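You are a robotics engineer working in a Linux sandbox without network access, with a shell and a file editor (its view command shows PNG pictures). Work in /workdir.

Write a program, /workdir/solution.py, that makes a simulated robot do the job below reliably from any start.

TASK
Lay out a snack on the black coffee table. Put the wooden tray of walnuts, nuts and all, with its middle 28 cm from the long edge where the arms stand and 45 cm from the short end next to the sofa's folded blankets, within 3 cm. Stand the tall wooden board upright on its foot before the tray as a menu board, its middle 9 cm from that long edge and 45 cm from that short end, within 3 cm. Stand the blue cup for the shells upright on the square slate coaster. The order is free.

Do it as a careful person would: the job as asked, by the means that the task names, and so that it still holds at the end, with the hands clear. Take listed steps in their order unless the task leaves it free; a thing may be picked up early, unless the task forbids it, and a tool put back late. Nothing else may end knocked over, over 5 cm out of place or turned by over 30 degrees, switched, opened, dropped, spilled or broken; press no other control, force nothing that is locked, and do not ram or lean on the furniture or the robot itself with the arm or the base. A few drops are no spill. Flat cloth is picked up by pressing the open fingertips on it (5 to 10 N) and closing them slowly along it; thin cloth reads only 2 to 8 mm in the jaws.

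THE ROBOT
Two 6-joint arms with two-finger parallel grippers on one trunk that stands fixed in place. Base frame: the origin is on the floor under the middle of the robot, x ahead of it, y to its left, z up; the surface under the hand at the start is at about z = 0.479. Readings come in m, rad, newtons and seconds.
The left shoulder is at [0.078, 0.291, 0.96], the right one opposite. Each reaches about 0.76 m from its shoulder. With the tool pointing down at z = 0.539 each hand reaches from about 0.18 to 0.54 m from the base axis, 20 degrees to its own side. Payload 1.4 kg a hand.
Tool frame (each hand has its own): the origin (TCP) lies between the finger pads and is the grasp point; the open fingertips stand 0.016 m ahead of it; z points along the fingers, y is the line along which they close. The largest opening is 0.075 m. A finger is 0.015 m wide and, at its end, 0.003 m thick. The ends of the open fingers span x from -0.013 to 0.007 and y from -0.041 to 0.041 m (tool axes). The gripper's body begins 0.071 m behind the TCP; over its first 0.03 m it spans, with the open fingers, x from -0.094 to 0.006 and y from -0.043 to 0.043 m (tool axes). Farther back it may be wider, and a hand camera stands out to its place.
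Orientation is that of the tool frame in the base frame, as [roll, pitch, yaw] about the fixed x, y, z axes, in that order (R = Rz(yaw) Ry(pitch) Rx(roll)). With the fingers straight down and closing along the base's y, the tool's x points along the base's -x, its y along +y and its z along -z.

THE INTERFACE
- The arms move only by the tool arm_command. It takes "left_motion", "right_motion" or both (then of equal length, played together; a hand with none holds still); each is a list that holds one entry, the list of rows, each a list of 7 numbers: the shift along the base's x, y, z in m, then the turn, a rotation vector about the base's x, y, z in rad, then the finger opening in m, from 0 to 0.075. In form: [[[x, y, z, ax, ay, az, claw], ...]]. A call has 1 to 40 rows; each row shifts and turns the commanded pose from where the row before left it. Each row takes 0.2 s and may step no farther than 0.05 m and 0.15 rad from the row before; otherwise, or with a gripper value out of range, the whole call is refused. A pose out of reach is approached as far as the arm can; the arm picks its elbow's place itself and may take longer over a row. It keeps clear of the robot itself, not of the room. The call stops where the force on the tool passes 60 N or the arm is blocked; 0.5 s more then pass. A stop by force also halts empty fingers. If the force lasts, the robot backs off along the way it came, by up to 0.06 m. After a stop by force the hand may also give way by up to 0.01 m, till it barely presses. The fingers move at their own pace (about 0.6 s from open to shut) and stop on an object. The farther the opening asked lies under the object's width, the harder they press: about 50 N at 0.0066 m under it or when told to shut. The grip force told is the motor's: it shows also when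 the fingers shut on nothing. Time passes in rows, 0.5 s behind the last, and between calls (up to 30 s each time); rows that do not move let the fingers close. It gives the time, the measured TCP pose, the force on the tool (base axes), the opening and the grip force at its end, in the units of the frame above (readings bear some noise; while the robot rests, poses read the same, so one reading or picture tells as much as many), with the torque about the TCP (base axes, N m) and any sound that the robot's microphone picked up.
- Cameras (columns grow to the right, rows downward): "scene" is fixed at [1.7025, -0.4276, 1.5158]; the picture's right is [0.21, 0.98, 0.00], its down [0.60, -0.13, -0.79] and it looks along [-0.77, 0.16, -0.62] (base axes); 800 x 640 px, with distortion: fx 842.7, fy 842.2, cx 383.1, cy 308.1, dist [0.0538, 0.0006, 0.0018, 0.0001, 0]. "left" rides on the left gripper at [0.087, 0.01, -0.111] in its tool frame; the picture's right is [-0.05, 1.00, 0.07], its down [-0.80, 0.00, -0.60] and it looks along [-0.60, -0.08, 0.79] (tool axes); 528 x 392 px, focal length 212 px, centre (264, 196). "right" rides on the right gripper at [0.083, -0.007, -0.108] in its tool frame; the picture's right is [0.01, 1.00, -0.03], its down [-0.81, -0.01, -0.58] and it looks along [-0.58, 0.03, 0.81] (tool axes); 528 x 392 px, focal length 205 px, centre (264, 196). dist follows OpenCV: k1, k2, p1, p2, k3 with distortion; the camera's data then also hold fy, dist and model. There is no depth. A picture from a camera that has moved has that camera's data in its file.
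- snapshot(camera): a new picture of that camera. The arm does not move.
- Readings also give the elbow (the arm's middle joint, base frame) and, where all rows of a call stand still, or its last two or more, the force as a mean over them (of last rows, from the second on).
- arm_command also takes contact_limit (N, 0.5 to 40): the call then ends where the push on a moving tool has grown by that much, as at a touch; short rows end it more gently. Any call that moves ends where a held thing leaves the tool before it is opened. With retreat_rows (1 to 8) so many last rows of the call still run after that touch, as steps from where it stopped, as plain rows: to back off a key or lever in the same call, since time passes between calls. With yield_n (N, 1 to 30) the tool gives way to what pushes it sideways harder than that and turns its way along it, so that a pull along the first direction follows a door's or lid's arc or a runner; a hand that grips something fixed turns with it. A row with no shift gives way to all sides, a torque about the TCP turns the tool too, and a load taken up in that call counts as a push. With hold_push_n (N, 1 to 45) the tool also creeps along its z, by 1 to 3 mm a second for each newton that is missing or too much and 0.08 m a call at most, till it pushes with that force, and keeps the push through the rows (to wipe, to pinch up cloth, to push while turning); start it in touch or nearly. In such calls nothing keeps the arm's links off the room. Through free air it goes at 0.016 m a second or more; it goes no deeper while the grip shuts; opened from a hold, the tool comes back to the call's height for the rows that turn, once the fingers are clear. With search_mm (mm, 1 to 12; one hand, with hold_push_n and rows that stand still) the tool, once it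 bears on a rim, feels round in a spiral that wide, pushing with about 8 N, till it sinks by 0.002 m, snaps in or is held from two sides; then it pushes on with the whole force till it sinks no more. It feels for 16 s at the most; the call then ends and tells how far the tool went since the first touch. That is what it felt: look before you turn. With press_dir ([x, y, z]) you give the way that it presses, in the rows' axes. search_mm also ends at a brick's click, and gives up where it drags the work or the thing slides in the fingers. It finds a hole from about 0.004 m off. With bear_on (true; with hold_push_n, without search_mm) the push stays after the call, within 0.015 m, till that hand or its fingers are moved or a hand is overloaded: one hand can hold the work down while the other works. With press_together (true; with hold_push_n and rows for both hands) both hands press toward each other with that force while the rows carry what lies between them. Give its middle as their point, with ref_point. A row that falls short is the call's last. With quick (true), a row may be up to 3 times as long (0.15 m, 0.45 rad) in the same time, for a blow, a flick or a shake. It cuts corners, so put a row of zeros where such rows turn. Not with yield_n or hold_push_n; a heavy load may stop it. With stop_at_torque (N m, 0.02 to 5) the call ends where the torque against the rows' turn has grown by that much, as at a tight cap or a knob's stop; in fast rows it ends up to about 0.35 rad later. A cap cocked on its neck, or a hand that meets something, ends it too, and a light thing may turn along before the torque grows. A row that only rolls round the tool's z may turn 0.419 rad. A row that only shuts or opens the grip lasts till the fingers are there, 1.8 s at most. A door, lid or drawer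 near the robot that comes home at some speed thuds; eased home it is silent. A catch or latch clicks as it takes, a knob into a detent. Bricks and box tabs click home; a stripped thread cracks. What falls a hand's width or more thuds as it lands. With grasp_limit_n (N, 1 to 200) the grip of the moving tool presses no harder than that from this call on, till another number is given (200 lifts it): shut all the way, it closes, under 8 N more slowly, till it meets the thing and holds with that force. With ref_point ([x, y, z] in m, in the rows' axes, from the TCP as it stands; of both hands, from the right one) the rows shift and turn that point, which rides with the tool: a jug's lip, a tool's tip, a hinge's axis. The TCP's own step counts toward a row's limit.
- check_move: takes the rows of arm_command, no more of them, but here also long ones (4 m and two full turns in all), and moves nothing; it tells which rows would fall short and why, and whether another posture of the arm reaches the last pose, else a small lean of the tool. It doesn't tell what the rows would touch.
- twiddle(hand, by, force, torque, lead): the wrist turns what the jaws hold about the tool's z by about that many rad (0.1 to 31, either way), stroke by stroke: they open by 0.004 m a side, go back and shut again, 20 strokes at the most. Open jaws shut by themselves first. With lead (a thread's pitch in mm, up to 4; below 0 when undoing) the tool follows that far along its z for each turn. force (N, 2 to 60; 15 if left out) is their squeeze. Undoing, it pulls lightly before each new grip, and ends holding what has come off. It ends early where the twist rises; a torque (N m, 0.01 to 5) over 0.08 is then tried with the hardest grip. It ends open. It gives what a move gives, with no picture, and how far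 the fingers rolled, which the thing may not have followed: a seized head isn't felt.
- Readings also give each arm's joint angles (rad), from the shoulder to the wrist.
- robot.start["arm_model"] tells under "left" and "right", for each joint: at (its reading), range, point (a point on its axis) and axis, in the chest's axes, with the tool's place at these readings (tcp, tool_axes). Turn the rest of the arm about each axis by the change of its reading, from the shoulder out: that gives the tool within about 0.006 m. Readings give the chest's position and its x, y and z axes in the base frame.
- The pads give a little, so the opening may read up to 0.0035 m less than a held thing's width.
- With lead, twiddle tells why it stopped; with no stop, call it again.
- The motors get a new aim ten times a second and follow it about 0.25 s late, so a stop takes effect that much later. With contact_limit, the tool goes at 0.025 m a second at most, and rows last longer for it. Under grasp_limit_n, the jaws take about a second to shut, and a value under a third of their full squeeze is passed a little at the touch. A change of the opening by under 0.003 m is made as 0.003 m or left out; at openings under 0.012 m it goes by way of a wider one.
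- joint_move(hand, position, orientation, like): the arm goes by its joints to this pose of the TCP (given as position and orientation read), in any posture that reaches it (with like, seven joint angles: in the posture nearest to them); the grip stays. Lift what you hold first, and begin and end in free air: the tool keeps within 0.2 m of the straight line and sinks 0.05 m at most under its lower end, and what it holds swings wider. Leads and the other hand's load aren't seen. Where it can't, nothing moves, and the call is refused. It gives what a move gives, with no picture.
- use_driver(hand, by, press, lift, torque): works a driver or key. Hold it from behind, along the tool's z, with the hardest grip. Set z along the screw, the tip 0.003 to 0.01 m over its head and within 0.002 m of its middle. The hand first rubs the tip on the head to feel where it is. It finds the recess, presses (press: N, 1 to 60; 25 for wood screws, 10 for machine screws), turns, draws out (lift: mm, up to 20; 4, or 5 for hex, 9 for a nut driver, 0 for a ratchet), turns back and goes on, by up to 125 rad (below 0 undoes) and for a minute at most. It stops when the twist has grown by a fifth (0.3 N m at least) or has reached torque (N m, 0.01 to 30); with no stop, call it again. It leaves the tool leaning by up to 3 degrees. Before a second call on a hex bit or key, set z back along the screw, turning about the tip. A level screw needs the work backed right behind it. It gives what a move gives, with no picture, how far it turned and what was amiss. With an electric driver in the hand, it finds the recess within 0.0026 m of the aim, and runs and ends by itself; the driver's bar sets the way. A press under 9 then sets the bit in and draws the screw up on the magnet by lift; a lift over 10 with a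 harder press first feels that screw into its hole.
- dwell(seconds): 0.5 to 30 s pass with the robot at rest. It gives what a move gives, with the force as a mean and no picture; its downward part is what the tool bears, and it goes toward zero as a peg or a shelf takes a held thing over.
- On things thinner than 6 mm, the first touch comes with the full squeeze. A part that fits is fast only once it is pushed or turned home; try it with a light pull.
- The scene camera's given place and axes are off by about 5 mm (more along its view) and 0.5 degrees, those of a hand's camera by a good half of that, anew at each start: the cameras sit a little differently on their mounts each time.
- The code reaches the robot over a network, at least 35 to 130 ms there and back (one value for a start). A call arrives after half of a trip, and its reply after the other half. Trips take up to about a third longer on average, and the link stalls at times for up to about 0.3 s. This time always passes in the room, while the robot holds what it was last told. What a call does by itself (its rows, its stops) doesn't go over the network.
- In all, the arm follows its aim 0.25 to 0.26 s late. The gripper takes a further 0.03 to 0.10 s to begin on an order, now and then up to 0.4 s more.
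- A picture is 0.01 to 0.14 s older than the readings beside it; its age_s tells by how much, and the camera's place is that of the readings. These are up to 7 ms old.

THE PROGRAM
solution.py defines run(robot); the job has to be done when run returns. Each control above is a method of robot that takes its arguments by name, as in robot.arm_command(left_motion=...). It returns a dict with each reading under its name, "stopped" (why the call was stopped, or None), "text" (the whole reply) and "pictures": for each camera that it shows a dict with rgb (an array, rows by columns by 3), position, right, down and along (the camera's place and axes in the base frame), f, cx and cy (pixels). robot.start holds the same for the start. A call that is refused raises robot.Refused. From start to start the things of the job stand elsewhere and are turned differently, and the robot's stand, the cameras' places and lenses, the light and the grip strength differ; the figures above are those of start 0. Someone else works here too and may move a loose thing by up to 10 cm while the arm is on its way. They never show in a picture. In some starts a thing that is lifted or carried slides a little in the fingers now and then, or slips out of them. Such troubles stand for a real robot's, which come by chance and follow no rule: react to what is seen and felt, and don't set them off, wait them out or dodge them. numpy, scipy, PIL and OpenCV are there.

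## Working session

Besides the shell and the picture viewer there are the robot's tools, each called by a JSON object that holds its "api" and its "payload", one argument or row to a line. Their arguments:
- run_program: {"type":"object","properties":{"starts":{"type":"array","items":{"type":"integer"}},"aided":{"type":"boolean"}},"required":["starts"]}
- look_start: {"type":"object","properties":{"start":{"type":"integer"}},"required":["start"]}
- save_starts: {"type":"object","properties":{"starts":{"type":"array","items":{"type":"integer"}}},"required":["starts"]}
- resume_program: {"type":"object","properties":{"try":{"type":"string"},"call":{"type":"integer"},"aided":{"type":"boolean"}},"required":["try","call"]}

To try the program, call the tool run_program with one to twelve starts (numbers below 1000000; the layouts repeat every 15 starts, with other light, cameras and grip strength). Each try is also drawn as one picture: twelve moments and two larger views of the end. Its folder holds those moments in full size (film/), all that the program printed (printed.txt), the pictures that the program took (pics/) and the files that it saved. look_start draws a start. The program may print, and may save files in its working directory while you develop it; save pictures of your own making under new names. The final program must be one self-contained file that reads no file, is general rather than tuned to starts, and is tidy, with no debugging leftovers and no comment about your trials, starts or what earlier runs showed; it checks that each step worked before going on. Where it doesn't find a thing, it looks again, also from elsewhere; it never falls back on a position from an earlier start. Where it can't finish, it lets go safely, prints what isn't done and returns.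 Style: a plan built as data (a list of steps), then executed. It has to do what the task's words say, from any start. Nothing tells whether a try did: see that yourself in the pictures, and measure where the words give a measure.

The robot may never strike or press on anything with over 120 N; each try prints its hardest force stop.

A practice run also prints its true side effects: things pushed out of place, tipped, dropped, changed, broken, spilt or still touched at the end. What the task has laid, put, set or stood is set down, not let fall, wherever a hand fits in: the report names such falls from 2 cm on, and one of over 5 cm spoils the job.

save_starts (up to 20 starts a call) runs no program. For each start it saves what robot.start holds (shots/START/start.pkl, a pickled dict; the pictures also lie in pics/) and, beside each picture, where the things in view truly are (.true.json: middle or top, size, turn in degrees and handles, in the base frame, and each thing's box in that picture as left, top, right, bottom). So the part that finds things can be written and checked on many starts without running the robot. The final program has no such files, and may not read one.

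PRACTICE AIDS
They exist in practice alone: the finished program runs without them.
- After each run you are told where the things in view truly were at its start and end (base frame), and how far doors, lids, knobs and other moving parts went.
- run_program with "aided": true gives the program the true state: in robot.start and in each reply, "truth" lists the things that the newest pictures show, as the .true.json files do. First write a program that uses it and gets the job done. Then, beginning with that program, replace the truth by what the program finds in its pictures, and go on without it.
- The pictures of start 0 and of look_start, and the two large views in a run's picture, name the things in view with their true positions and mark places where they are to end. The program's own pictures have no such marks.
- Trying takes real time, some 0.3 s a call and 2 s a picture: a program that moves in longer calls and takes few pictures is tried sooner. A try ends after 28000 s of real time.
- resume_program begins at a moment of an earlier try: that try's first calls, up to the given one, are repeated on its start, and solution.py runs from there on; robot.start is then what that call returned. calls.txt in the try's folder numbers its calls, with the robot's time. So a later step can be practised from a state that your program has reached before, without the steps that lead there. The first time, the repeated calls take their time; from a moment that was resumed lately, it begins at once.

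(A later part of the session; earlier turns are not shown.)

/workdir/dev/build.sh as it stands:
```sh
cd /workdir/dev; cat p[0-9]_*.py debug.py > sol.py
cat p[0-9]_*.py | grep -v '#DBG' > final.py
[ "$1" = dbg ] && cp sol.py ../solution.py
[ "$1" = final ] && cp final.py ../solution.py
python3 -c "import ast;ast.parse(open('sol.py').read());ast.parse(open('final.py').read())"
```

```bash
cd /workdir && cat dev/p4_arm.py dev/debug.py
```

```text
# ---------------------------------------------------------------- the arms

FINGERS_DOWN = np.diag([-1.0, 1.0, -1.0])
WIDE_OPEN = 0.075
JOINTS = [0, 1, 3, 4, 5, 6]             # the third of the seven readings is not a joint
STIFFNESS = (80.0, 80.0, 25.0, 25.0)    # N m per rad: shoulder, elbow, wrist pitch, wrist yaw
TRAVEL_HEIGHT = TABLE_Z_ROUGHLY + 0.48  # above everything on the table
PARKING_BEARING = 65 * DEG
FINGER_CORNERS = np.array([(5, 0, 14), (12, 0, -55), (5, 4, 14), (7.6, 6, -12), (12, 19, -55),
                           (-8, 0, 12), (-36, 0, -30), (12, 20, -67), (12, 0, -67)]) / 1000
FINGER_EDGES = ((0, 1), (2, 3), (3, 4), (5, 6), (7, 8))


class Trouble(Exception):
    """A step did not work out as planned."""


def pointing(heading, pitch):
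    """Tool axes with the fingers down, the camera behind the heading and the tips swung ahead by pitch."""
    return turn(UP * heading) @ turn((0, -pitch, 0)) @ FINGERS_DOWN


def gripper_solids(opening):
    """Convex parts that enclose the gripper, in the tool frame."""
    def tapered(*levels):
        return np.array([(x, y, z) for z, xs, ys in levels for x in xs for y in ys])

    inner, outer = opening / 2 - 0.0015, opening / 2 + 0.022
    finger = tapered((0.017, (-0.012, 0.007), (inner, inner + 0.006)), (-0.06, (-0.07, 0.014), (inner, outer)))
    slides = tapered(*((z, (-0.095, 0.014), (-max(outer, 0.046), max(outer, 0.046))) for z in (-0.062, -0.08)))
    body = tapered(*((z, (-0.095, 0.006), (-0.045, 0.045)) for z in (-0.07, -0.14)))
    return [finger, finger * (1, -1, 1), slides, body]


class Arm:
    """One arm: its reach and bulk, and its motions in true poses rather than in read ones."""

    def __init__(self, robot, side):
        self.robot, self.side = robot, side
        self._learn_links(robot.start)
        self.note(robot.start)
        self.command, self.opening = self.read, WIDE_OPEN
        self.error = np.zeros(6)        # shift and turn from the read pose of the tool to the true one
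        self.load, self.load_at = 0.0, np.zeros(3)      # weight carried, and where in the tool frame
        view = View(robot.start["pictures"][side])
        self.mount = self.read.inverse() @ view.pose
        self.mount_places = []
        self._aim_camera(view)

    def _learn_links(self, start):
        model = start["arm_model"][self.side]
        points = np.array(model["point"])[JOINTS]
        tcp, axes = np.array(model["tcp"]), np.array(model["tool_axes"])
        self.limits = np.array(model["range"])[JOINTS]
        self.hub = np.array([*points[0, :2], points[1, 2]]) + start["chest position"]
        self.shoulder_offset = length(points[1, :2] - points[0, :2])
        self.upper, self.fore = length(np.diff(points[1:4], axis=0))
        self.wrist = np.array([(points[5] - tcp) @ axes[0], 0, (points[4] - tcp) @ axes[2]])
        self.neck = abs((points[4] - points[3]) @ axes[2])

    def _aim_camera(self, view):
        """Corrects the camera's place on the hand by where the picture shows the fingers."""
        finger = FINGER_CORNERS + (0, self.width / 2, 0)
        corners = np.vstack([finger, finger * (1, -1, 1)])
        edges = [Edge(a + first, b + first, "crease") for first in (0, len(finger)) for a, b in FINGER_EDGES]
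        shift, evidence, _ = fit_edges(view.moved(self.mount @ view.pose.inverse()), lambda x: corners - x,
                                       lambda x: edges, [0.003] * 3, (10, 5, 3, 2))
        if evidence > 0.25:
            self.mount_places.append(self.mount.pos + shift)
            self.mount = Pose(np.median(self.mount_places, axis=0), self.mount.rot)

    def note(self, reply):
        orientation = Rotation.from_euler("xyz", reply[f"{self.side}_orientation"])
        self.read = Pose(reply[f"{self.side}_position"], orientation.as_matrix())
        self.width = reply[f"{self.side}_grip_width"]

    @property
    def tool(self):
        """Where the tool truly is."""
        return nudge(self.error, self.read.pos) @ self.read

    def posture(self, tool):
        """For a tool pose: the leeway left to the arm (m; below 0 it is out of reach) and its joints' places."""
        wrist = tool(self.wrist)
        out = (wrist - self.hub) * (1, 1, 0)
        out /= length(out)
        across = np.cross(UP, out)
        ahead = tool.rot[:, 2] - across * (tool.rot[:, 2] @ across)
        ahead /= length(ahead)
        back = np.cross(across, ahead)
        shoulder, knuckle = self.hub + self.shoulder_offset * out, wrist - self.neck * ahead
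        way = knuckle - shoulder
        span = min(length(way), self.upper + self.fore - 1e-4)
        lift = np.arctan2(way @ out, way[2]) - np.arccos(
            np.clip((self.upper ** 2 + span ** 2 - self.fore ** 2) / (2 * self.upper * span), -1, 1))
        elbow = shoulder + self.upper * (np.sin(lift) * out + np.cos(lift) * UP)
        bend = np.arctan2(np.cross(knuckle - elbow, ahead) @ across, (knuckle - elbow) @ ahead)
        roll = np.arccos(np.clip(back @ tool.rot[:, 0], -1, 1))
        angles_left = (self.limits[1, 1] - lift, self.limits[3, 1] - abs(bend - 0.24), self.limits[5, 1] - roll)
        leeway = min(self.upper + self.fore - length(way), 0.1 * min(angles_left))
        return leeway, (shoulder, elbow, knuckle, wrist, wrist - 0.055 * back)

    def bulk(self, tool, opening):
        """Balls (x, y, z, radius) that fill the arm at a tool pose; the last two are the fingertips."""
        _, (shoulder, elbow, knuckle, wrist, motor) = self.posture(tool)
        half = opening / 2
        groups = [
            (np.linspace(shoulder, elbow, 5), 0.05),
            (np.linspace(elbow, knuckle, 8), 0.04),
            ([wrist, motor, tool((-0.044, 0, -0.11))], 0.042),
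            (tool([self.mount.pos + (0.008, 0, -0.01)]), 0.025),
            (tool(np.linspace((0, 0, -0.12), self.mount.pos, 4)), 0.012),
            (tool([(x, y * max(half + 0.012, 0.033), -0.076) for x in (-0.084, -0.044, -0.002)
                   for y in (-1, -0.5, 0, 0.5, 1)]), 0.016),
            (tool([(x, y * (half + 0.005), -0.035) for x in (-0.032, 0) for y in (-1, 1)]), 0.011),
            (tool([(-0.003, y * (half + 0.002), 0.008) for y in (-1, 1)]), 0.009),
        ]
        return np.array([(*point, radius) for points, radius in groups for point in points])

    def solids(self, own_camera):
        """Convex solids that hide the room from this arm's own camera, or from another one."""
        if own_camera:
            return [self.tool(solid) for solid in gripper_solids(self.width)]
        ball = np.vstack([ring(1, 0, 8), ring(0.6, 0.85, 8), ring(0.6, -0.85, 8)])
        return [row[:3] + (row[3] + 0.006) * ball for row in self.bulk(self.tool, self.width)]

    def look(self):
        view = View(self.robot.snapshot(camera=self.side)["pictures"][self.side])
        if not self.load and len(self.mount_places) < 7:
            self._aim_camera(view)
        view.pose = self.tool @ self.mount
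        return view.without(self.solids(own_camera=True))

    def sag(self, tool):
        """Shift and turn of the tool for each newton that it carries."""
        _, (shoulder, elbow, knuckle, wrist, motor) = self.posture(tool)
        across = np.cross(UP, shoulder - self.hub)
        sag = np.zeros(6)
        for joint, axis, stiffness in zip((shoulder, elbow, knuckle, wrist), [across] * 3 + [motor - wrist], STIFFNESS):
            axis = axis / length(axis)
            give = axis * (np.cross(tool(self.load_at) - joint, -UP) @ axis) / stiffness
            sag += np.r_[np.cross(give, tool.pos - joint), give]
        return sag

    def _send(self, rows, openings=None, **options):
        openings = [self.opening] * len(rows) if openings is None else openings
        rows = [[*map(float, row), float(opening)] for row, opening in zip(rows, openings)]
        reply = self.robot.arm_command(**{f"{self.side}_motion": [rows]}, **options)
        self.note(reply)
        self.reply = reply #DBG
        return reply["stopped"]

    def _command_for(self, pose):
        read = nudge(-self.error, pose.pos) @ pose
        return nudge(-self.load * self.sag(read), read.pos) @ read

    def _follow(self, legs, speed, **options):
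        """Runs through legs of commanded poses, easing into and out of each. Raises Trouble if stopped."""
        poses = [self.command]
        for leg in legs:
            knots = [poses[-1], *leg]
            distance, angle = np.sum([a.gap(b) for a, b in zip(knots, leg)], axis=0)
            count = int(np.ceil(max(distance / (0.2 * speed), angle / min(0.13, 1.2 * speed), 0.1)))
            steps = np.ones(count) if count < 2 else np.r_[0.3, 0.7, np.ones(count - 2), 0.7, 0.3]
            for place in len(leg) * np.cumsum(steps) / steps.sum():
                knot = min(int(place), len(leg) - 1)
                poses.append(knots[knot].toward(leg[knot], place - knot))
        for begin in range(0, len(poses) - 1, 40):
            part = poses[begin:begin + 41]
            stopped = self._send([[*(b.pos - a.pos), *turn_vector(b.rot @ a.rot.T)]
                                  for a, b in zip(part, part[1:])], **options)
            self.command = part[-1]
            if stopped:
                way = [a.toward(b, share) for a, b in zip(part, part[1:]) for share in np.linspace(0, 1, 11)]
                self.command = min(way, key=lambda pose: np.dot(pose.gap(self.read), (1, 0.1)))
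                raise Trouble(f"the {self.side} arm {stopped}")

    def move(self, *poses, speed=0.2, **options):
        """Takes the tool along straight lines through the true poses."""
        self._follow([[self._command_for(pose)] for pose in poses], speed, **options)

    def glide(self, poses, speed):
        """Takes the tool along a curve of evenly spaced true poses."""
        self._follow([[self._command_for(pose) for pose in poses]], speed)

    def edge_to(self, pose, speed=0.05, share=1.0, **options):
        """Moves by what the tool lacks of the pose, which keeps the allowance for the joints' friction."""
        tool = self.tool
        aim = tool.toward(pose, share)
        goal = Pose(self.command.pos + aim.pos - tool.pos, aim.rot @ tool.rot.T @ self.command.rot)
        self._follow([[goal]], speed, **options)

    def settle(self, pose, within, tries=3):
        for _ in range(tries):
            miss = (pose.pos - self.tool.pos) * (1, 1, 0.5)
            if length(miss) < within and self.tool.gap(pose)[1] < 1.2 * DEG:
                return
            if self.command.gap(self._command_for(self.tool))[0] > 0.04:
                raise Trouble(f"the {self.side} arm falls short of its aim")
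            self.edge_to(pose, share=0.75)

    def grip(self, opening):
        """Opens or shuts the fingers a little at a time."""
        count = int(np.clip(abs(opening - self.width) / 0.005, 1, 8))
        openings = np.r_[np.linspace(self.width, opening, count + 1)[1:], opening, opening]
        self.opening = opening
        openings = np.clip(openings[(openings > 0.012) | (openings == opening)], 0, WIDE_OPEN)
        self._send(np.zeros((len(openings), 6)), openings)

    def bearing(self, tool):
        way = tool.pos - self.hub
        return np.arctan2(way[1], way[0])

    def aloft(self, bearing):
        """The pose in which the hand travels at this bearing from the shoulder."""
        place = self.hub[:2] + 0.37 * np.array([np.cos(bearing), np.sin(bearing)])
        return Pose((*place, TRAVEL_HEIGHT), pointing(bearing, 20 * DEG))

    def swing(self, bearing, *then):
        """Draws the hand up, swings it round to the bearing and goes on through further poses."""
        first = self.bearing(self.tool)
        bearings = np.linspace(first, bearing, 2 + int(abs(bearing - first) / (60 * DEG)))
        self.move(*map(self.aloft, bearings), *then)

    def rise(self, height):
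        if self.tool.pos[2] < height:
            self.move(Pose((*self.tool.pos[:2], height), self.tool.rot), speed=0.08)

    def park(self):
        bearing = PARKING_BEARING * np.sign(self.hub[1])
        if self.tool.gap(self.aloft(bearing))[0] > 0.05:
            self.swing(bearing)




# ---- debug
import pickle
np.set_printoptions(precision=1,suppress=True,linewidth=200)
_N={'tray':'nut tray','board':'bread board on its foot','cup':'stoneware cup','coaster':'slate coaster'}
_cnt=[0]
def dbg(*a):
    with open('dbg.txt','a') as f: f.write(' '.join('%.3g'%x if isinstance(x,(float,np.floating)) else str(x) for x in a)+'\n')
_print=print
def print(*a): _print(*a); dbg('##',*a)
def dbg_view(tag,v,room,thing=None):
    _cnt[0]+=1
    with open('views.pkl','ab') as f:
        pickle.dump((_cnt[0],tag,int(v.rgb.astype(int).sum()),(v.pose.pos,v.pose.rot),np.packbits(v.free>0),(room.table.pos,room.table.rot),[(t.name,t.pose.pos,t.pose.rot,t.size) for t in room.things.values()],thing and (thing.name,thing.pose.pos,thing.pose.rot,thing.size)),f)
    if thing: dbg('     view',_cnt[0])
def dbg_truth(tag,tr):
    arm=tr.arm; t=tr.room.things.get(tr.name); s=''
    if t is not None:
        p=arm.tool@tr.grasp.inverse() if not arm.opening else t.pose
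        s='est %s tilt %.1f'%(1000*tr.room.table.inverse()(p(UP*t.size[2]/2)),p.tilt/DEG)
    if 'truth' in arm.robot.start:
        T=[x for x in arm.robot.start['truth'] if x['name']=='coffee table top'][0]; T=Pose.level(*T['top'],(T['yaw']+90)*DEG)
        for x in arm.robot.snapshot(camera=arm.side)['truth']:
            if x['name']==_N[tr.name]: s+=' TRUE %s tilt %s low %.0f'%(1000*T.inverse()(x['centre']),x['tilt'],1000*(x['foot_top_z'][0]-T.pos[2]))
    dbg('  *',tag,'t',arm.reply['clock'],'w',arm.width*1000,s)
def dbg_end(robot):
    robot.snapshot(camera='scene')
```

```bash
cd /workdir && cat dev/p6_plan.py
```

```text
# ---------------------------------------------------------------- planning a transfer

@dataclass(frozen=True)
class Handling:
    opening: float      # of the fingers on the way in and out
    widths: tuple       # the openings that a sound hold may read
    weight: float       # roughly, in N
    depth: float        # of the grasp point under the thing's top


HANDLING = {
    "tray": Handling(0.021, (0.002, 0.012), 5.0, 0.004),
    "cup": Handling(0.034, (0.002, 0.018), 3.0, 0.008),
    "board": Handling(0.065, (0.012, 0.03), 9.0, 0.024),
}
HOVER = 0.09            # from where the hand takes its first look
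CARRY_HEIGHT = 0.018
REGRASP_COST = 6.0


@dataclass
class Grasp:
    arm: Arm
    pose: Pose          # of the tool, in the thing's frame
    cost: float


def grasp_poses(thing):
    """Ways to pinch the thing from above: (tool pose in its frame, cost)."""
    height = thing.size[2] - HANDLING[thing.name].depth

    def pinch(heading, aside, back, pitch, lean=0.0):
        place = turn(UP * heading) @ (-back, aside, height)
        return Pose(place, turn(UP * heading) @ turn((lean, 0, 0)) @ pointing(0, pitch * DEG))

    if thing.name == "tray":
        for quarter, side, pitch in itertools.product(range(4), (-1, 1), (-8, 2, 12, 20, 26, 32)):
            rim = (thing.size[1 - quarter % 2] - TRAY_WALL) / 2
            yield pinch(quarter * np.pi / 2, side * rim, 0.003, pitch), 4 * (1 - quarter % 2) + ((pitch - 12) / 20) ** 2
    elif thing.name == "cup":
        rim = CUP_PROFILE[-1][0] * thing.size[0] - CUP_WALL + 0.001
        for heading, side in itertools.product(np.arange(0, 360, 20) * DEG, (-1, 1)):
            yield pinch(heading, side * rim, 0.004, 14, side * 3 * DEG), 0.0
    else:
        for heading, pitch in itertools.product((-np.pi / 2, np.pi / 2), (-8, 2, 12, 22, 32, 42)):
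            yield pinch(heading, 0, 0.003, pitch), ((pitch - 12) / 20) ** 2


def crowding(clearance, wanted, needed):
    """A cost that rises as the clearance falls below what is wanted; endless below what is needed."""
    return np.inf if clearance < needed else 3 * ramp(clearance, wanted, needed) ** 2


class Planner:
    """Chooses the hand, the grasp, the place and the path for moving one thing."""

    def __init__(self, room, name, ignoring=None):
        self.room, self.thing = room, room.things[name]
        self.obstacles = room.others(name, ignoring)
        self.opening = HANDLING[name].opening

    def arm_cost(self, arm, tool):
        leeway, _ = arm.posture(tool)
        cost = crowding(leeway, 0.06, 0.008)
        if cost == np.inf:
            return cost
        balls = arm.bulk(tool, self.opening)
        gaps = [(balls[:-2, 2] - balls[:-2, 3]).min() - self.room.table.pos[2]]
        for thing in self.obstacles:
            if thing.name == "box":     # small things lie on its lid and stick out
                thing = replace(thing, size=thing.size + (0.04, 0.02, 0.02))
            if thing.name != "coaster":
                gaps.append((thing.distance(balls[:, :3]) - balls[:, 3]).min())
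        return cost + crowding(min(gaps), 0.035, 0.004)

    def grasp_cost(self, grasp, place):
        """The cost of having the hand at the thing in this place, and of its way there."""
        arm, tool = grasp.arm, place @ grasp.pose
        cost = self.arm_cost(arm, tool)
        if cost < np.inf:
            hover, aloft = tool.shifted(UP * HOVER), arm.aloft(arm.bearing(tool))
            cost += 0.3 * sum(self.arm_cost(arm, hover.toward(aloft, share)) for share in (0, 0.3, 0.6))
            cost += 0.1 * hover.gap(aloft)[1] ** 2
        return cost

    def place_cost(self, place):
        points = place(self.thing.footprint()) + UP * 0.003
        gaps = [thing.distance(points).min() for thing in self.obstacles
                if thing.pose.pos[2] + thing.size[2] > place.pos[2] + 0.003]
        return crowding(min(gaps, default=1.0), 0.022, 0.002)

    def stopovers(self, goal):
        """Places on the way at which the thing could change hands."""
        table = self.room.table
        first, last = table.inverse() @ self.thing.pose, table.inverse() @ goal
        for u, share in itertools.product((-0.2, -0.16, -0.12), (0.3, 0.5, 0.65, 0.8, 0.95)):
            v = first.pos[1] + share * (last.pos[1] - first.pos[1])
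            yield table @ Pose.level(u, v, 0, first.yaw + wrap(last.yaw - first.yaw, np.pi)), 0.0

    def transfer(self, goals, may_stop_over=True):
        """The best grasp for the way to one of the (pose, cost) goals.

        Gives the grasp, the place to go to and whether that is only a stopover; or None.
        """
        grasps = [Grasp(arm, pose, cost) for arm in self.room.arms for pose, cost in grasp_poses(self.thing)]
        own = np.array([grasp.cost for grasp in grasps])

        def costs(places, among):
            table = np.full((len(places), len(grasps)), np.inf)
            for row, (place, cost) in zip(table, places):
                cost += self.place_cost(place)
                if cost < np.inf:
                    row[among] = [cost + self.grasp_cost(grasps[k], place) for k in np.flatnonzero(among)]
            return table

        taking = own + [self.grasp_cost(grasp, self.thing.pose) for grasp in grasps]
        leaving = costs(goals, own < np.inf)
        direct = taking + leaving
        goal, k = np.unravel_index(direct.argmin(), direct.shape)
        dbg('direct', direct.min(), grasps[k].arm.side, goals[goal][1]) #DBG
        if may_stop_over and direct.min() > REGRASP_COST:
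            finishing = own + leaving.min(0)
            stopovers = list(self.stopovers(goals[0][0]))
            pausing = costs(stopovers, np.minimum(taking, finishing) < np.inf)
            total = (taking + pausing).min(1) + (finishing + pausing).min(1) + REGRASP_COST
            dbg('stopover', total.min()) #DBG
            if total.min() < direct.min():
                stop = total.argmin()
                return grasps[(taking + pausing[stop]).argmin()], stopovers[stop][0], True
        return (grasps[k], goals[goal][0], False) if direct.min() < np.inf else None

    def path(self, arm, grasp_pose, goal):
        """Level poses at carrying height from the thing's place to the goal: into a lane, along it, and out."""
        table = self.room.table
        first, last = (np.array([*pose.pos[:2], pose.yaw])
                       for pose in (table.inverse() @ self.thing.pose, table.inverse() @ goal))
        bearings = [arm.bearing(pose @ grasp_pose) for pose in (self.thing.pose, goal)]
        rolls = [wrap((pose @ grasp_pose).yaw + np.pi - bearing) for pose, bearing in zip((self.thing.pose, goal), bearings)]
        swing = np.diff(rolls)[0] + np.diff(bearings)[0]        # the way round that the wrist can go
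        last[2] = first[2] + swing + wrap(last[2] - first[2] - swing)

        routes = []
        for lane, detour, share, early in itertools.product((first[0], last[0], *np.arange(-0.28, -0.09, 0.02)),
                                                            (0, -0.05, 0.05, 0.1), (0, 0.5, 0.8, 1), (0, 1)):
            entry = first[1] + detour
            routes.append([first, (lane, entry, (first, last)[early][2]),
                           (lane, entry + share * (last[1] - entry), last[2]), last])
        routes = np.array(routes)
        legs = length(np.diff(routes, axis=1) * (1, 1, 0.1))
        u, v, yaw = np.moveaxis(np.linspace(routes[:, :-1], routes[:, 1:], 10, axis=2), -1, 0)[..., None]
        x, y, _ = self.thing.footprint().T
        points = np.stack(np.broadcast_arrays(u + x * np.cos(yaw) - y * np.sin(yaw),
                                              v + x * np.sin(yaw) + y * np.cos(yaw), 0.003), -1)
        risk = ramp(points[..., 1].max(-1), TABLE_HALF[1] - 0.02, TABLE_HALF[1] + 0.08) ** 2
        risk += ramp(points[..., 0].max(-1), 0.0, 0.12) ** 2
        for thing in self.obstacles:
            near = (3 * ramp(thing.distance(table(points)).min(-1), 0.04, -0.08)) ** 2
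            risk += near * (0.01 if thing.name == "coaster" else 1.0)
        costs = (legs * (1 + 30 * risk.mean(-1)) + 0.01 * (legs > 0)).sum(1)

        def poses(route):
            return [table @ Pose.level(u, v, CARRY_HEIGHT + (goal.pos[2] - table.pos[2]) / 2, yaw) for u, v, yaw in route]

        def full_cost(k):
            on_the_way = np.linspace(routes[k, :-1], routes[k, 1:], 3)[1:].reshape(-1, 3)
            return costs[k] + 0.02 * sum(min(self.arm_cost(arm, pose @ grasp_pose), 50) for pose in poses(on_the_way))

        best = min(np.argsort(costs)[:30], key=full_cost)
        dbg('route', np.round(routes[best] * (1000, 1000, 1 / DEG)).tolist(), costs[best], full_cost(best)) #DBG
        return poses(routes[best, 1:][np.r_[legs[best, :2] > 0.005, True]])
```

```bash
cd /workdir && cat dev/p7_do.py
```

```text
# ---------------------------------------------------------------- carrying a transfer out

class Transfer:
    """One hand takes one thing, carries it low over the table and sets it down."""

    def __init__(self, room, name, grasp):
        self.room, self.name, self.handling = room, name, HANDLING[name]
        self.arm, self.grasp = grasp.arm, grasp.pose

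    @property
    def thing(self):
        return self.room.things[self.name]

    def run(self, place, onto=None):
        """Takes the thing to the place, which moves with the thing named by `onto`."""
        if onto:
            offset = place.pos - self.room.things[onto].pose.pos

        def goal():
            if not onto:
                return place
            self.room.expect([onto])
            return Pose(self.room.things[onto].pose.pos + offset, place.rot)

        try:
            self.approach()
            self.take()
            self.carry(goal)
            self.set_down(goal())
        finally:
            self.withdraw()

    def sight(self, roughly_known):
        """Measures the standing thing from the hand, and gives the picture."""
        expected = self.thing
        view = self.room.locate(self.arm, roughly_known=roughly_known)
        seen = fit_thing(view, expected, shift=(0.01, 0.01, 0.001), reaches=(20, 12, 6, 3, 2))
        dbg('  sight', (seen.pose.pos - expected.pose.pos) * 1000, seen.evidence); dbg_view('sight', view, self.room, seen) #DBG
        if seen.evidence < 0.27 or seen.pose.gap(expected.pose)[0] > 0.025:
            raise Trouble(f"the {self.name} is not under the hand")
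        self.room.things[self.name] = expected.at(seen.pose)
        return view

    def approach(self):
        arm, room, planned = self.arm, self.room, dict(self.room.things)
        hover = (self.thing.pose @ self.grasp).shifted(UP * HOVER)
        arm.opening = self.handling.opening
        arm.swing(arm.bearing(hover), hover)
        room.review(room.overview())
        room.expect([self.name])
        for name, thing in planned.items():
            if name in room.things and room.things[name].pose.gap(thing.pose)[0] > 0.02:
                raise Trouble(f"the {name} has been moved")
        room.things[self.name] = planned[self.name]
        view = self.sight(roughly_known=False)
        if self.name == "tray":
            self.avoid_nuts(find_nuts(view, self.thing))

        above = UP * (self.handling.depth + 0.025)
        arm.edge_to((self.thing.pose @ self.grasp).shifted(above + UP * 0.012), speed=0.07)
        self.sight(roughly_known=True)
        aim = self.thing.pose @ self.grasp
        arm.edge_to(aim.shifted(above))
        arm.settle(aim.shifted(above), within=0.0025)

    def avoid_nuts(self, nuts):
        """Slides the grasp along the rim to where the inner finger has the most room."""
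        closing = self.grasp.rot[:, 1]
        along = np.cross(UP, closing)
        finger = self.grasp((-0.003, -np.sign(self.grasp.pos @ closing) * 0.012, 0.006))

        def merit(shift):
            places = finger + np.outer(shift + np.array([-0.008, 0, 0.008]), along)
            return length((nuts[:, None] - places)[..., :2]).min(initial=NUT_RADIUS + 0.008) - 0.25 * abs(shift)

        shift = max(np.arange(-0.026, 0.027, 0.002), key=merit)
        dbg('  nuts', len(nuts), shift, merit(shift) * 1000, np.array(find_nuts.dbg) * 100) #DBG
        self.grasp = self.grasp.shifted(shift * along)

    def take(self):
        arm, aim = self.arm, self.thing.pose @ self.grasp
        arm.edge_to(aim, contact_limit=22)
        if arm.tool.pos[2] - aim.pos[2] > 0.003:
            arm.edge_to(aim, contact_limit=22)
        dbg('  miss', (arm.tool.pos - aim.pos) * 1000) #DBG
        if arm.tool.pos[2] - aim.pos[2] > 0.007:
            raise Trouble(f"the fingers do not get down on the {self.name}")
        arm.grip(0.0)
        dbg_truth('shut', self) #DBG
        self.check_hold()

        # The fingers centre the wall between them; along it the hold is where they closed.
        miss = self.grasp.inverse()(self.thing.pose.inverse()(arm.tool.pos))
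        self.grasp = self.grasp @ Pose(miss * (1, 0, 1))
        lifted = (self.thing.pose @ self.grasp).shifted(UP * CARRY_HEIGHT)
        arm.load_at = self.grasp.inverse()(UP * self.thing.size[2] / 2)
        arm.load = self.handling.weight
        for _ in range(3):
            arm.move(lifted, speed=0.04)
            lack = lifted.pos[2] - arm.tool.pos[2]
            dbg('  lift', arm.load, (arm.tool.pos - lifted.pos) * 1000, turn_vector(arm.tool.rot @ lifted.rot.T) / DEG) #DBG
            if abs(lack) < 0.005:
                break
            arm.load = float(np.clip(arm.load - 0.7 * lack / arm.sag(lifted)[2], 0.5, 2 * self.handling.weight + 3))

    def check_hold(self):
        low, high = self.handling.widths
        if not low < self.arm.width < high:
            raise Trouble(f"the fingers do not hold the {self.name}")

    def follow_hand(self):
        self.room.things[self.name] = self.thing.at(self.arm.tool @ self.grasp.inverse())

    def watch(self):
        """Measures where the hand is and how the thing sits in the fingers."""
        room, arm = self.room, self.arm
        self.check_hold()
        self.follow_hand()
        overview = room.overview()
        room.review(overview, held=self.name)
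        close = room.locate(arm, held=self.name, roughly_known=True)
        self.follow_hand()
        views = [(close, (16, 10, 5, 3, 2))]
        if self.name == "board":
            views.append((room.alone(overview, self.name), (8, 4, 2, 2)))
        for view, reaches in views:
            seen = fit_thing(view, self.thing, shift=(0.003,) * 3, lean=0.06, yaw=0.05, reaches=reaches)
            dbg('  held', (seen.pose.pos - self.thing.pose.pos) * 1000, turn_vector(seen.pose.rot @ self.thing.pose.rot.T) / DEG, seen.evidence); dbg_view('held', view, room, seen) #DBG
            if seen.evidence > 0.27:
                self.grasp = seen.pose.inverse() @ arm.tool
                self.follow_hand()
        dbg_truth('watch', self) #DBG

    def carry(self, goal):
        """Goes toward the goal a stretch at a time, looking again after each."""
        arm = self.arm
        for _ in range(12):
            self.watch()
            pose, end = self.thing.pose, goal()
            if length((pose.pos - end.pos)[:2]) < 0.015 and abs(wrap(pose.yaw - end.yaw)) < 8 * DEG:
                return
            path = Planner(self.room, self.name).path(arm, self.grasp, end)
            level = Pose.level(*pose.pos[:2], path[0].pos[2], pose.yaw)
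            if pose.tilt > 4 * DEG or abs(pose.pos[2] - level.pos[2]) > 0.009:
                arm.settle(level @ self.grasp, within=0.005, tries=2)
            distance, angle = level.gap(path[0])
            share = min(1.0, 1 / np.ceil(max(distance / 0.2, angle / (60 * DEG), 0.1)))
            arm.glide([level.toward(path[0], share * part) @ self.grasp for part in np.linspace(0, 1, 7)[1:]], speed=0.06)
        raise Trouble(f"the {self.name} does not get to its place")

    def set_down(self, place):
        """Lowers the thing, hands its weight over to what is under it and feels that it is borne."""
        arm, aim = self.arm, place @ self.grasp
        arm.edge_to(aim.shifted(UP * 0.008), speed=0.03)
        arm.settle(aim.shifted(UP * 0.007), within=0.003)
        dbg_truth('low', self) #DBG
        arm.edge_to(aim, speed=0.02)
        arm.load = 0.0
        arm.move(aim.shifted(-UP * 0.003), speed=0.03)
        for _ in range(6):
            height = arm.tool.pos[2]
            arm.edge_to(Pose((*arm.tool.pos[:2], height - 0.004), arm.tool.rot), speed=0.02)
            dbg('  feel', (arm.tool.pos - aim.pos) * 1000, (height - arm.tool.pos[2]) * 1000, arm.reply[arm.side + '_ft_force']) #DBG
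            if height - arm.tool.pos[2] < 0.002:
                break
        arm.move(Pose(arm.tool.pos - UP * 0.002, aim.rot), speed=0.03)
        dbg_truth('set', self) #DBG
        self.follow_hand()
        arm.grip(self.handling.opening)

    def withdraw(self):
        """Leaves the thing standing, wherever it has got to, and takes the hand away."""
        arm, table = self.arm, self.room.table
        if not arm.opening:
            self.follow_hand()
            if arm.load and arm.width > self.handling.widths[0]:
                with contextlib.suppress(Trouble):
                    self.set_down(Pose.level(*self.thing.pose.pos[:2], table.pos[2], self.thing.pose.yaw))
            arm.load = 0.0
            arm.grip(self.handling.opening)
        if self.name in self.room.things:
            pose = self.thing.pose
            self.room.things[self.name] = self.thing.at(self.room.standing(self.name, pose))
        arm.rise(table.pos[2] + self.room.sizes[self.name][2] + HOVER)
        dbg_truth('free', self) #DBG
        arm.park()


# ---------------------------------------------------------------- the job

@dataclass(frozen=True)
class Step:
    """Where one thing is to stand: on another one, or by its middle's distances from the table's edges."""
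    name: str
    onto: str = None
    from_edge: float = 0.0      # the long edge where the arms stand
    from_end: float = 0.0       # the short end next to the blankets
    turns: tuple = ((0, 0.0),)  # (degrees against the table, cost)
    within: float = 0.022
    leeway: float = 0.012       # by how much the aim may give way to reach and to neighbours

    @property
    def needs(self):
        return [name for name in (self.name, self.onto) if name]

    def middle(self, room):
        if self.onto:
            base = room.things[self.onto]
            return base.pose(UP * base.size[2])
        u, v = TABLE_HALF + LEG_OVERHANG
        return room.table((self.from_edge - u, v - self.from_end, 0))

    def goals(self, room):
        """The (pose, cost) pairs that would do, the best first."""
        middle, thing = self.middle(room), room.things[self.name]
        yaw = room.table.yaw if thing.kind.period else thing.pose.yaw
        shifts = [(np.zeros(3), 0.0)]
        if not self.onto:
            shifts += [(room.table.rot @ shift, 1.0) for shift in ring(self.leeway, 0, 8)]
        return [(Pose.level(*(middle + shift), yaw + degrees * DEG), cost + extra)
                for shift, extra in shifts for degrees, cost in self.turns]

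    def miss(self, room):
        return length((room.things[self.name].pose.pos - self.middle(room))[:2])

    def done(self, room):
        return all(name in room.things for name in self.needs) and self.miss(room) < self.within


def either_way(*turns):
    return tuple((degrees + half, cost) for degrees, cost in turns for half in (0, 180))


PLAN = [
    Step("tray", from_edge=0.28, from_end=0.45, turns=either_way((0, 0), (-10, 2), (10, 2))),
    Step("cup", onto="coaster", within=0.016, turns=((0, 0), (-30, 0.3), (30, 0.3), (-60, 1), (60, 1))),
    Step("board", from_edge=0.09, from_end=0.45, turns=either_way((0, 0), (-30, 5), (30, 5), (-60, 8), (60, 8))),
]
OUT_OF_THE_WAY = [      # for a thing that blocks the step of another
    Step("board", from_edge=0.15, from_end=0.13, turns=either_way((90, 0), (0, 1)), leeway=0.04),
    Step("cup", from_edge=0.08, from_end=0.82, turns=((0, 0), (-40, 0.3), (40, 0.3)), leeway=0.02),
]
ATTEMPTS = 7
ROUNDS = 3


def next_transfer(room, step, may_stop_over):
    """What to move next for the step: (step served, grasp, place, whether it is only a stopover)."""
    choice = Planner(room, step.name).transfer(step.goals(room), may_stop_over)
    if choice:
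        return step, *choice
    for aside in OUT_OF_THE_WAY:
        if (aside.name != step.name and aside.name in room.things
                and Planner(room, step.name, ignoring=aside.name).transfer(step.goals(room))):
            choice = Planner(room, aside.name).transfer(aside.goals(room))
            if choice:
                return aside, *choice
    return None


def carry_out(room, step):
    """Works on a step until the cameras show it done or the attempts are used up."""
    for _ in range(ATTEMPTS):
        room.survey(step.needs)
        dbg('STEP', step.name, 'miss', step.miss(room) * 1000) #DBG
        if step.done(room):
            return
        choice = next_transfer(room, step, True)
        if not choice:
            raise Trouble(f"no hand has a clear way to move the {step.name}")
        served, grasp, place, stopover = choice
        dbg(' plan', served.name, grasp.arm.side, room.table.inverse()(place.pos) * 1000, stopover, grasp.pose.pos * 1000, 180 - grasp.pose.tilt / DEG, [grasp.arm.posture(p @ grasp.pose)[0] * 1000 // 1 for p in (room.things[served.name].pose, place)]) #DBG
        try:
            Transfer(room, served.name, grasp).run(place, None if stopover else served.onto)
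        except Trouble as trouble:
            print(f"{served.name}: {trouble}; looking again")


def run(robot):
    arms = [Arm(robot, "right"), Arm(robot, "left")]
    room = Room(robot, arms)
    try:
        for arm in arms:
            arm.rise(TRAVEL_HEIGHT - 0.04)
            arm.park()
        room.find_table()
        for _ in range(ROUNDS):
            for step in PLAN:
                try:
                    carry_out(room, step)
                except Trouble as trouble:
                    print(f"{step.name}: {trouble}")
            room.survey([])
            if all(step.done(room) for step in PLAN):
                break
    except (Trouble, robot.Refused) as trouble:
        print(f"stopping: {trouble}")
    for step in PLAN:
        if step.done(room):
            print(f"{step.name}: done, {1000 * step.miss(room):.0f} mm from its mark")
        else:
            print(f"{step.name}: NOT done")
    dbg_end(robot) #DBG
```

```bash
cd /workdir && sh dev/build.sh dbg && ls runs
```

```text
002_start13
003_start0
006_start1
```

{"api": "run_program", "payload": {
  "starts": [0],
  "aided": true
}}

```text
start 0: the program ran to its end; ended at 245 s after 205 calls; force stops 0; side effects: none; picture: runs/007_start0/film.png
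truly, at the start (base frame, m): nut tray middle [0.547, -0.191, 0.494], turned -90.0 degrees; coffee table top top [0.596, -0.096, 0.479], turned -90.0 degrees; bread board on its foot middle [0.363, 0.212, 0.652], turned 0.0 degrees; stoneware cup middle [0.278, -0.323, 0.524], turned -114.0 degrees; slate coaster middle [0.351, -0.152, 0.482], turned 108.0 degrees; walnut middle [0.503, -0.169, 0.501], turned -50.0 degrees; walnut middle [0.503, -0.213, 0.501], turned -10.0 degrees; walnut middle [0.503, -0.125, 0.501], turned -90.0 degrees; walnut middle [0.503, -0.257, 0.501], turned 30.0 degrees; walnut middle [0.546, -0.169, 0.501], turned 110.0 degrees; walnut middle [0.548, -0.213, 0.501], turned 150.0 degrees; walnut middle [0.547, -0.125, 0.501], turned 70.0 degrees; walnut middle [0.547, -0.257, 0.501], turned -170.0 degrees; walnut middle [0.591, -0.169, 0.501], turned -90.0 degrees; walnut middle [0.591, -0.213, 0.501], turned -50.0 degrees; walnut middle [0.591, -0.125, 0.501], turned -130.0 degrees
truly, at the end (base frame, m): nut tray middle [0.518, 0.057, 0.494], turned -90.0 degrees; coffee table top top [0.596, -0.096, 0.479], turned -90.0 degrees; bread board on its foot middle [0.337, 0.052, 0.652], turned -88.0 degrees; stoneware cup middle [0.343, -0.156, 0.53], turned -100.0 degrees; slate coaster middle [0.351, -0.152, 0.482], turned 108.0 degrees
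truly, parts that move: keepsake box hasp turns from 0 (shut) to 100 (open) degrees: -0 at the start, -0 to -0 on the way, -0 at the end
board: the board does not get to its place; looking again
tray: done, 3 mm from its mark
cup: done, 6 mm from its mark
board: done, 4 mm from its mark
```

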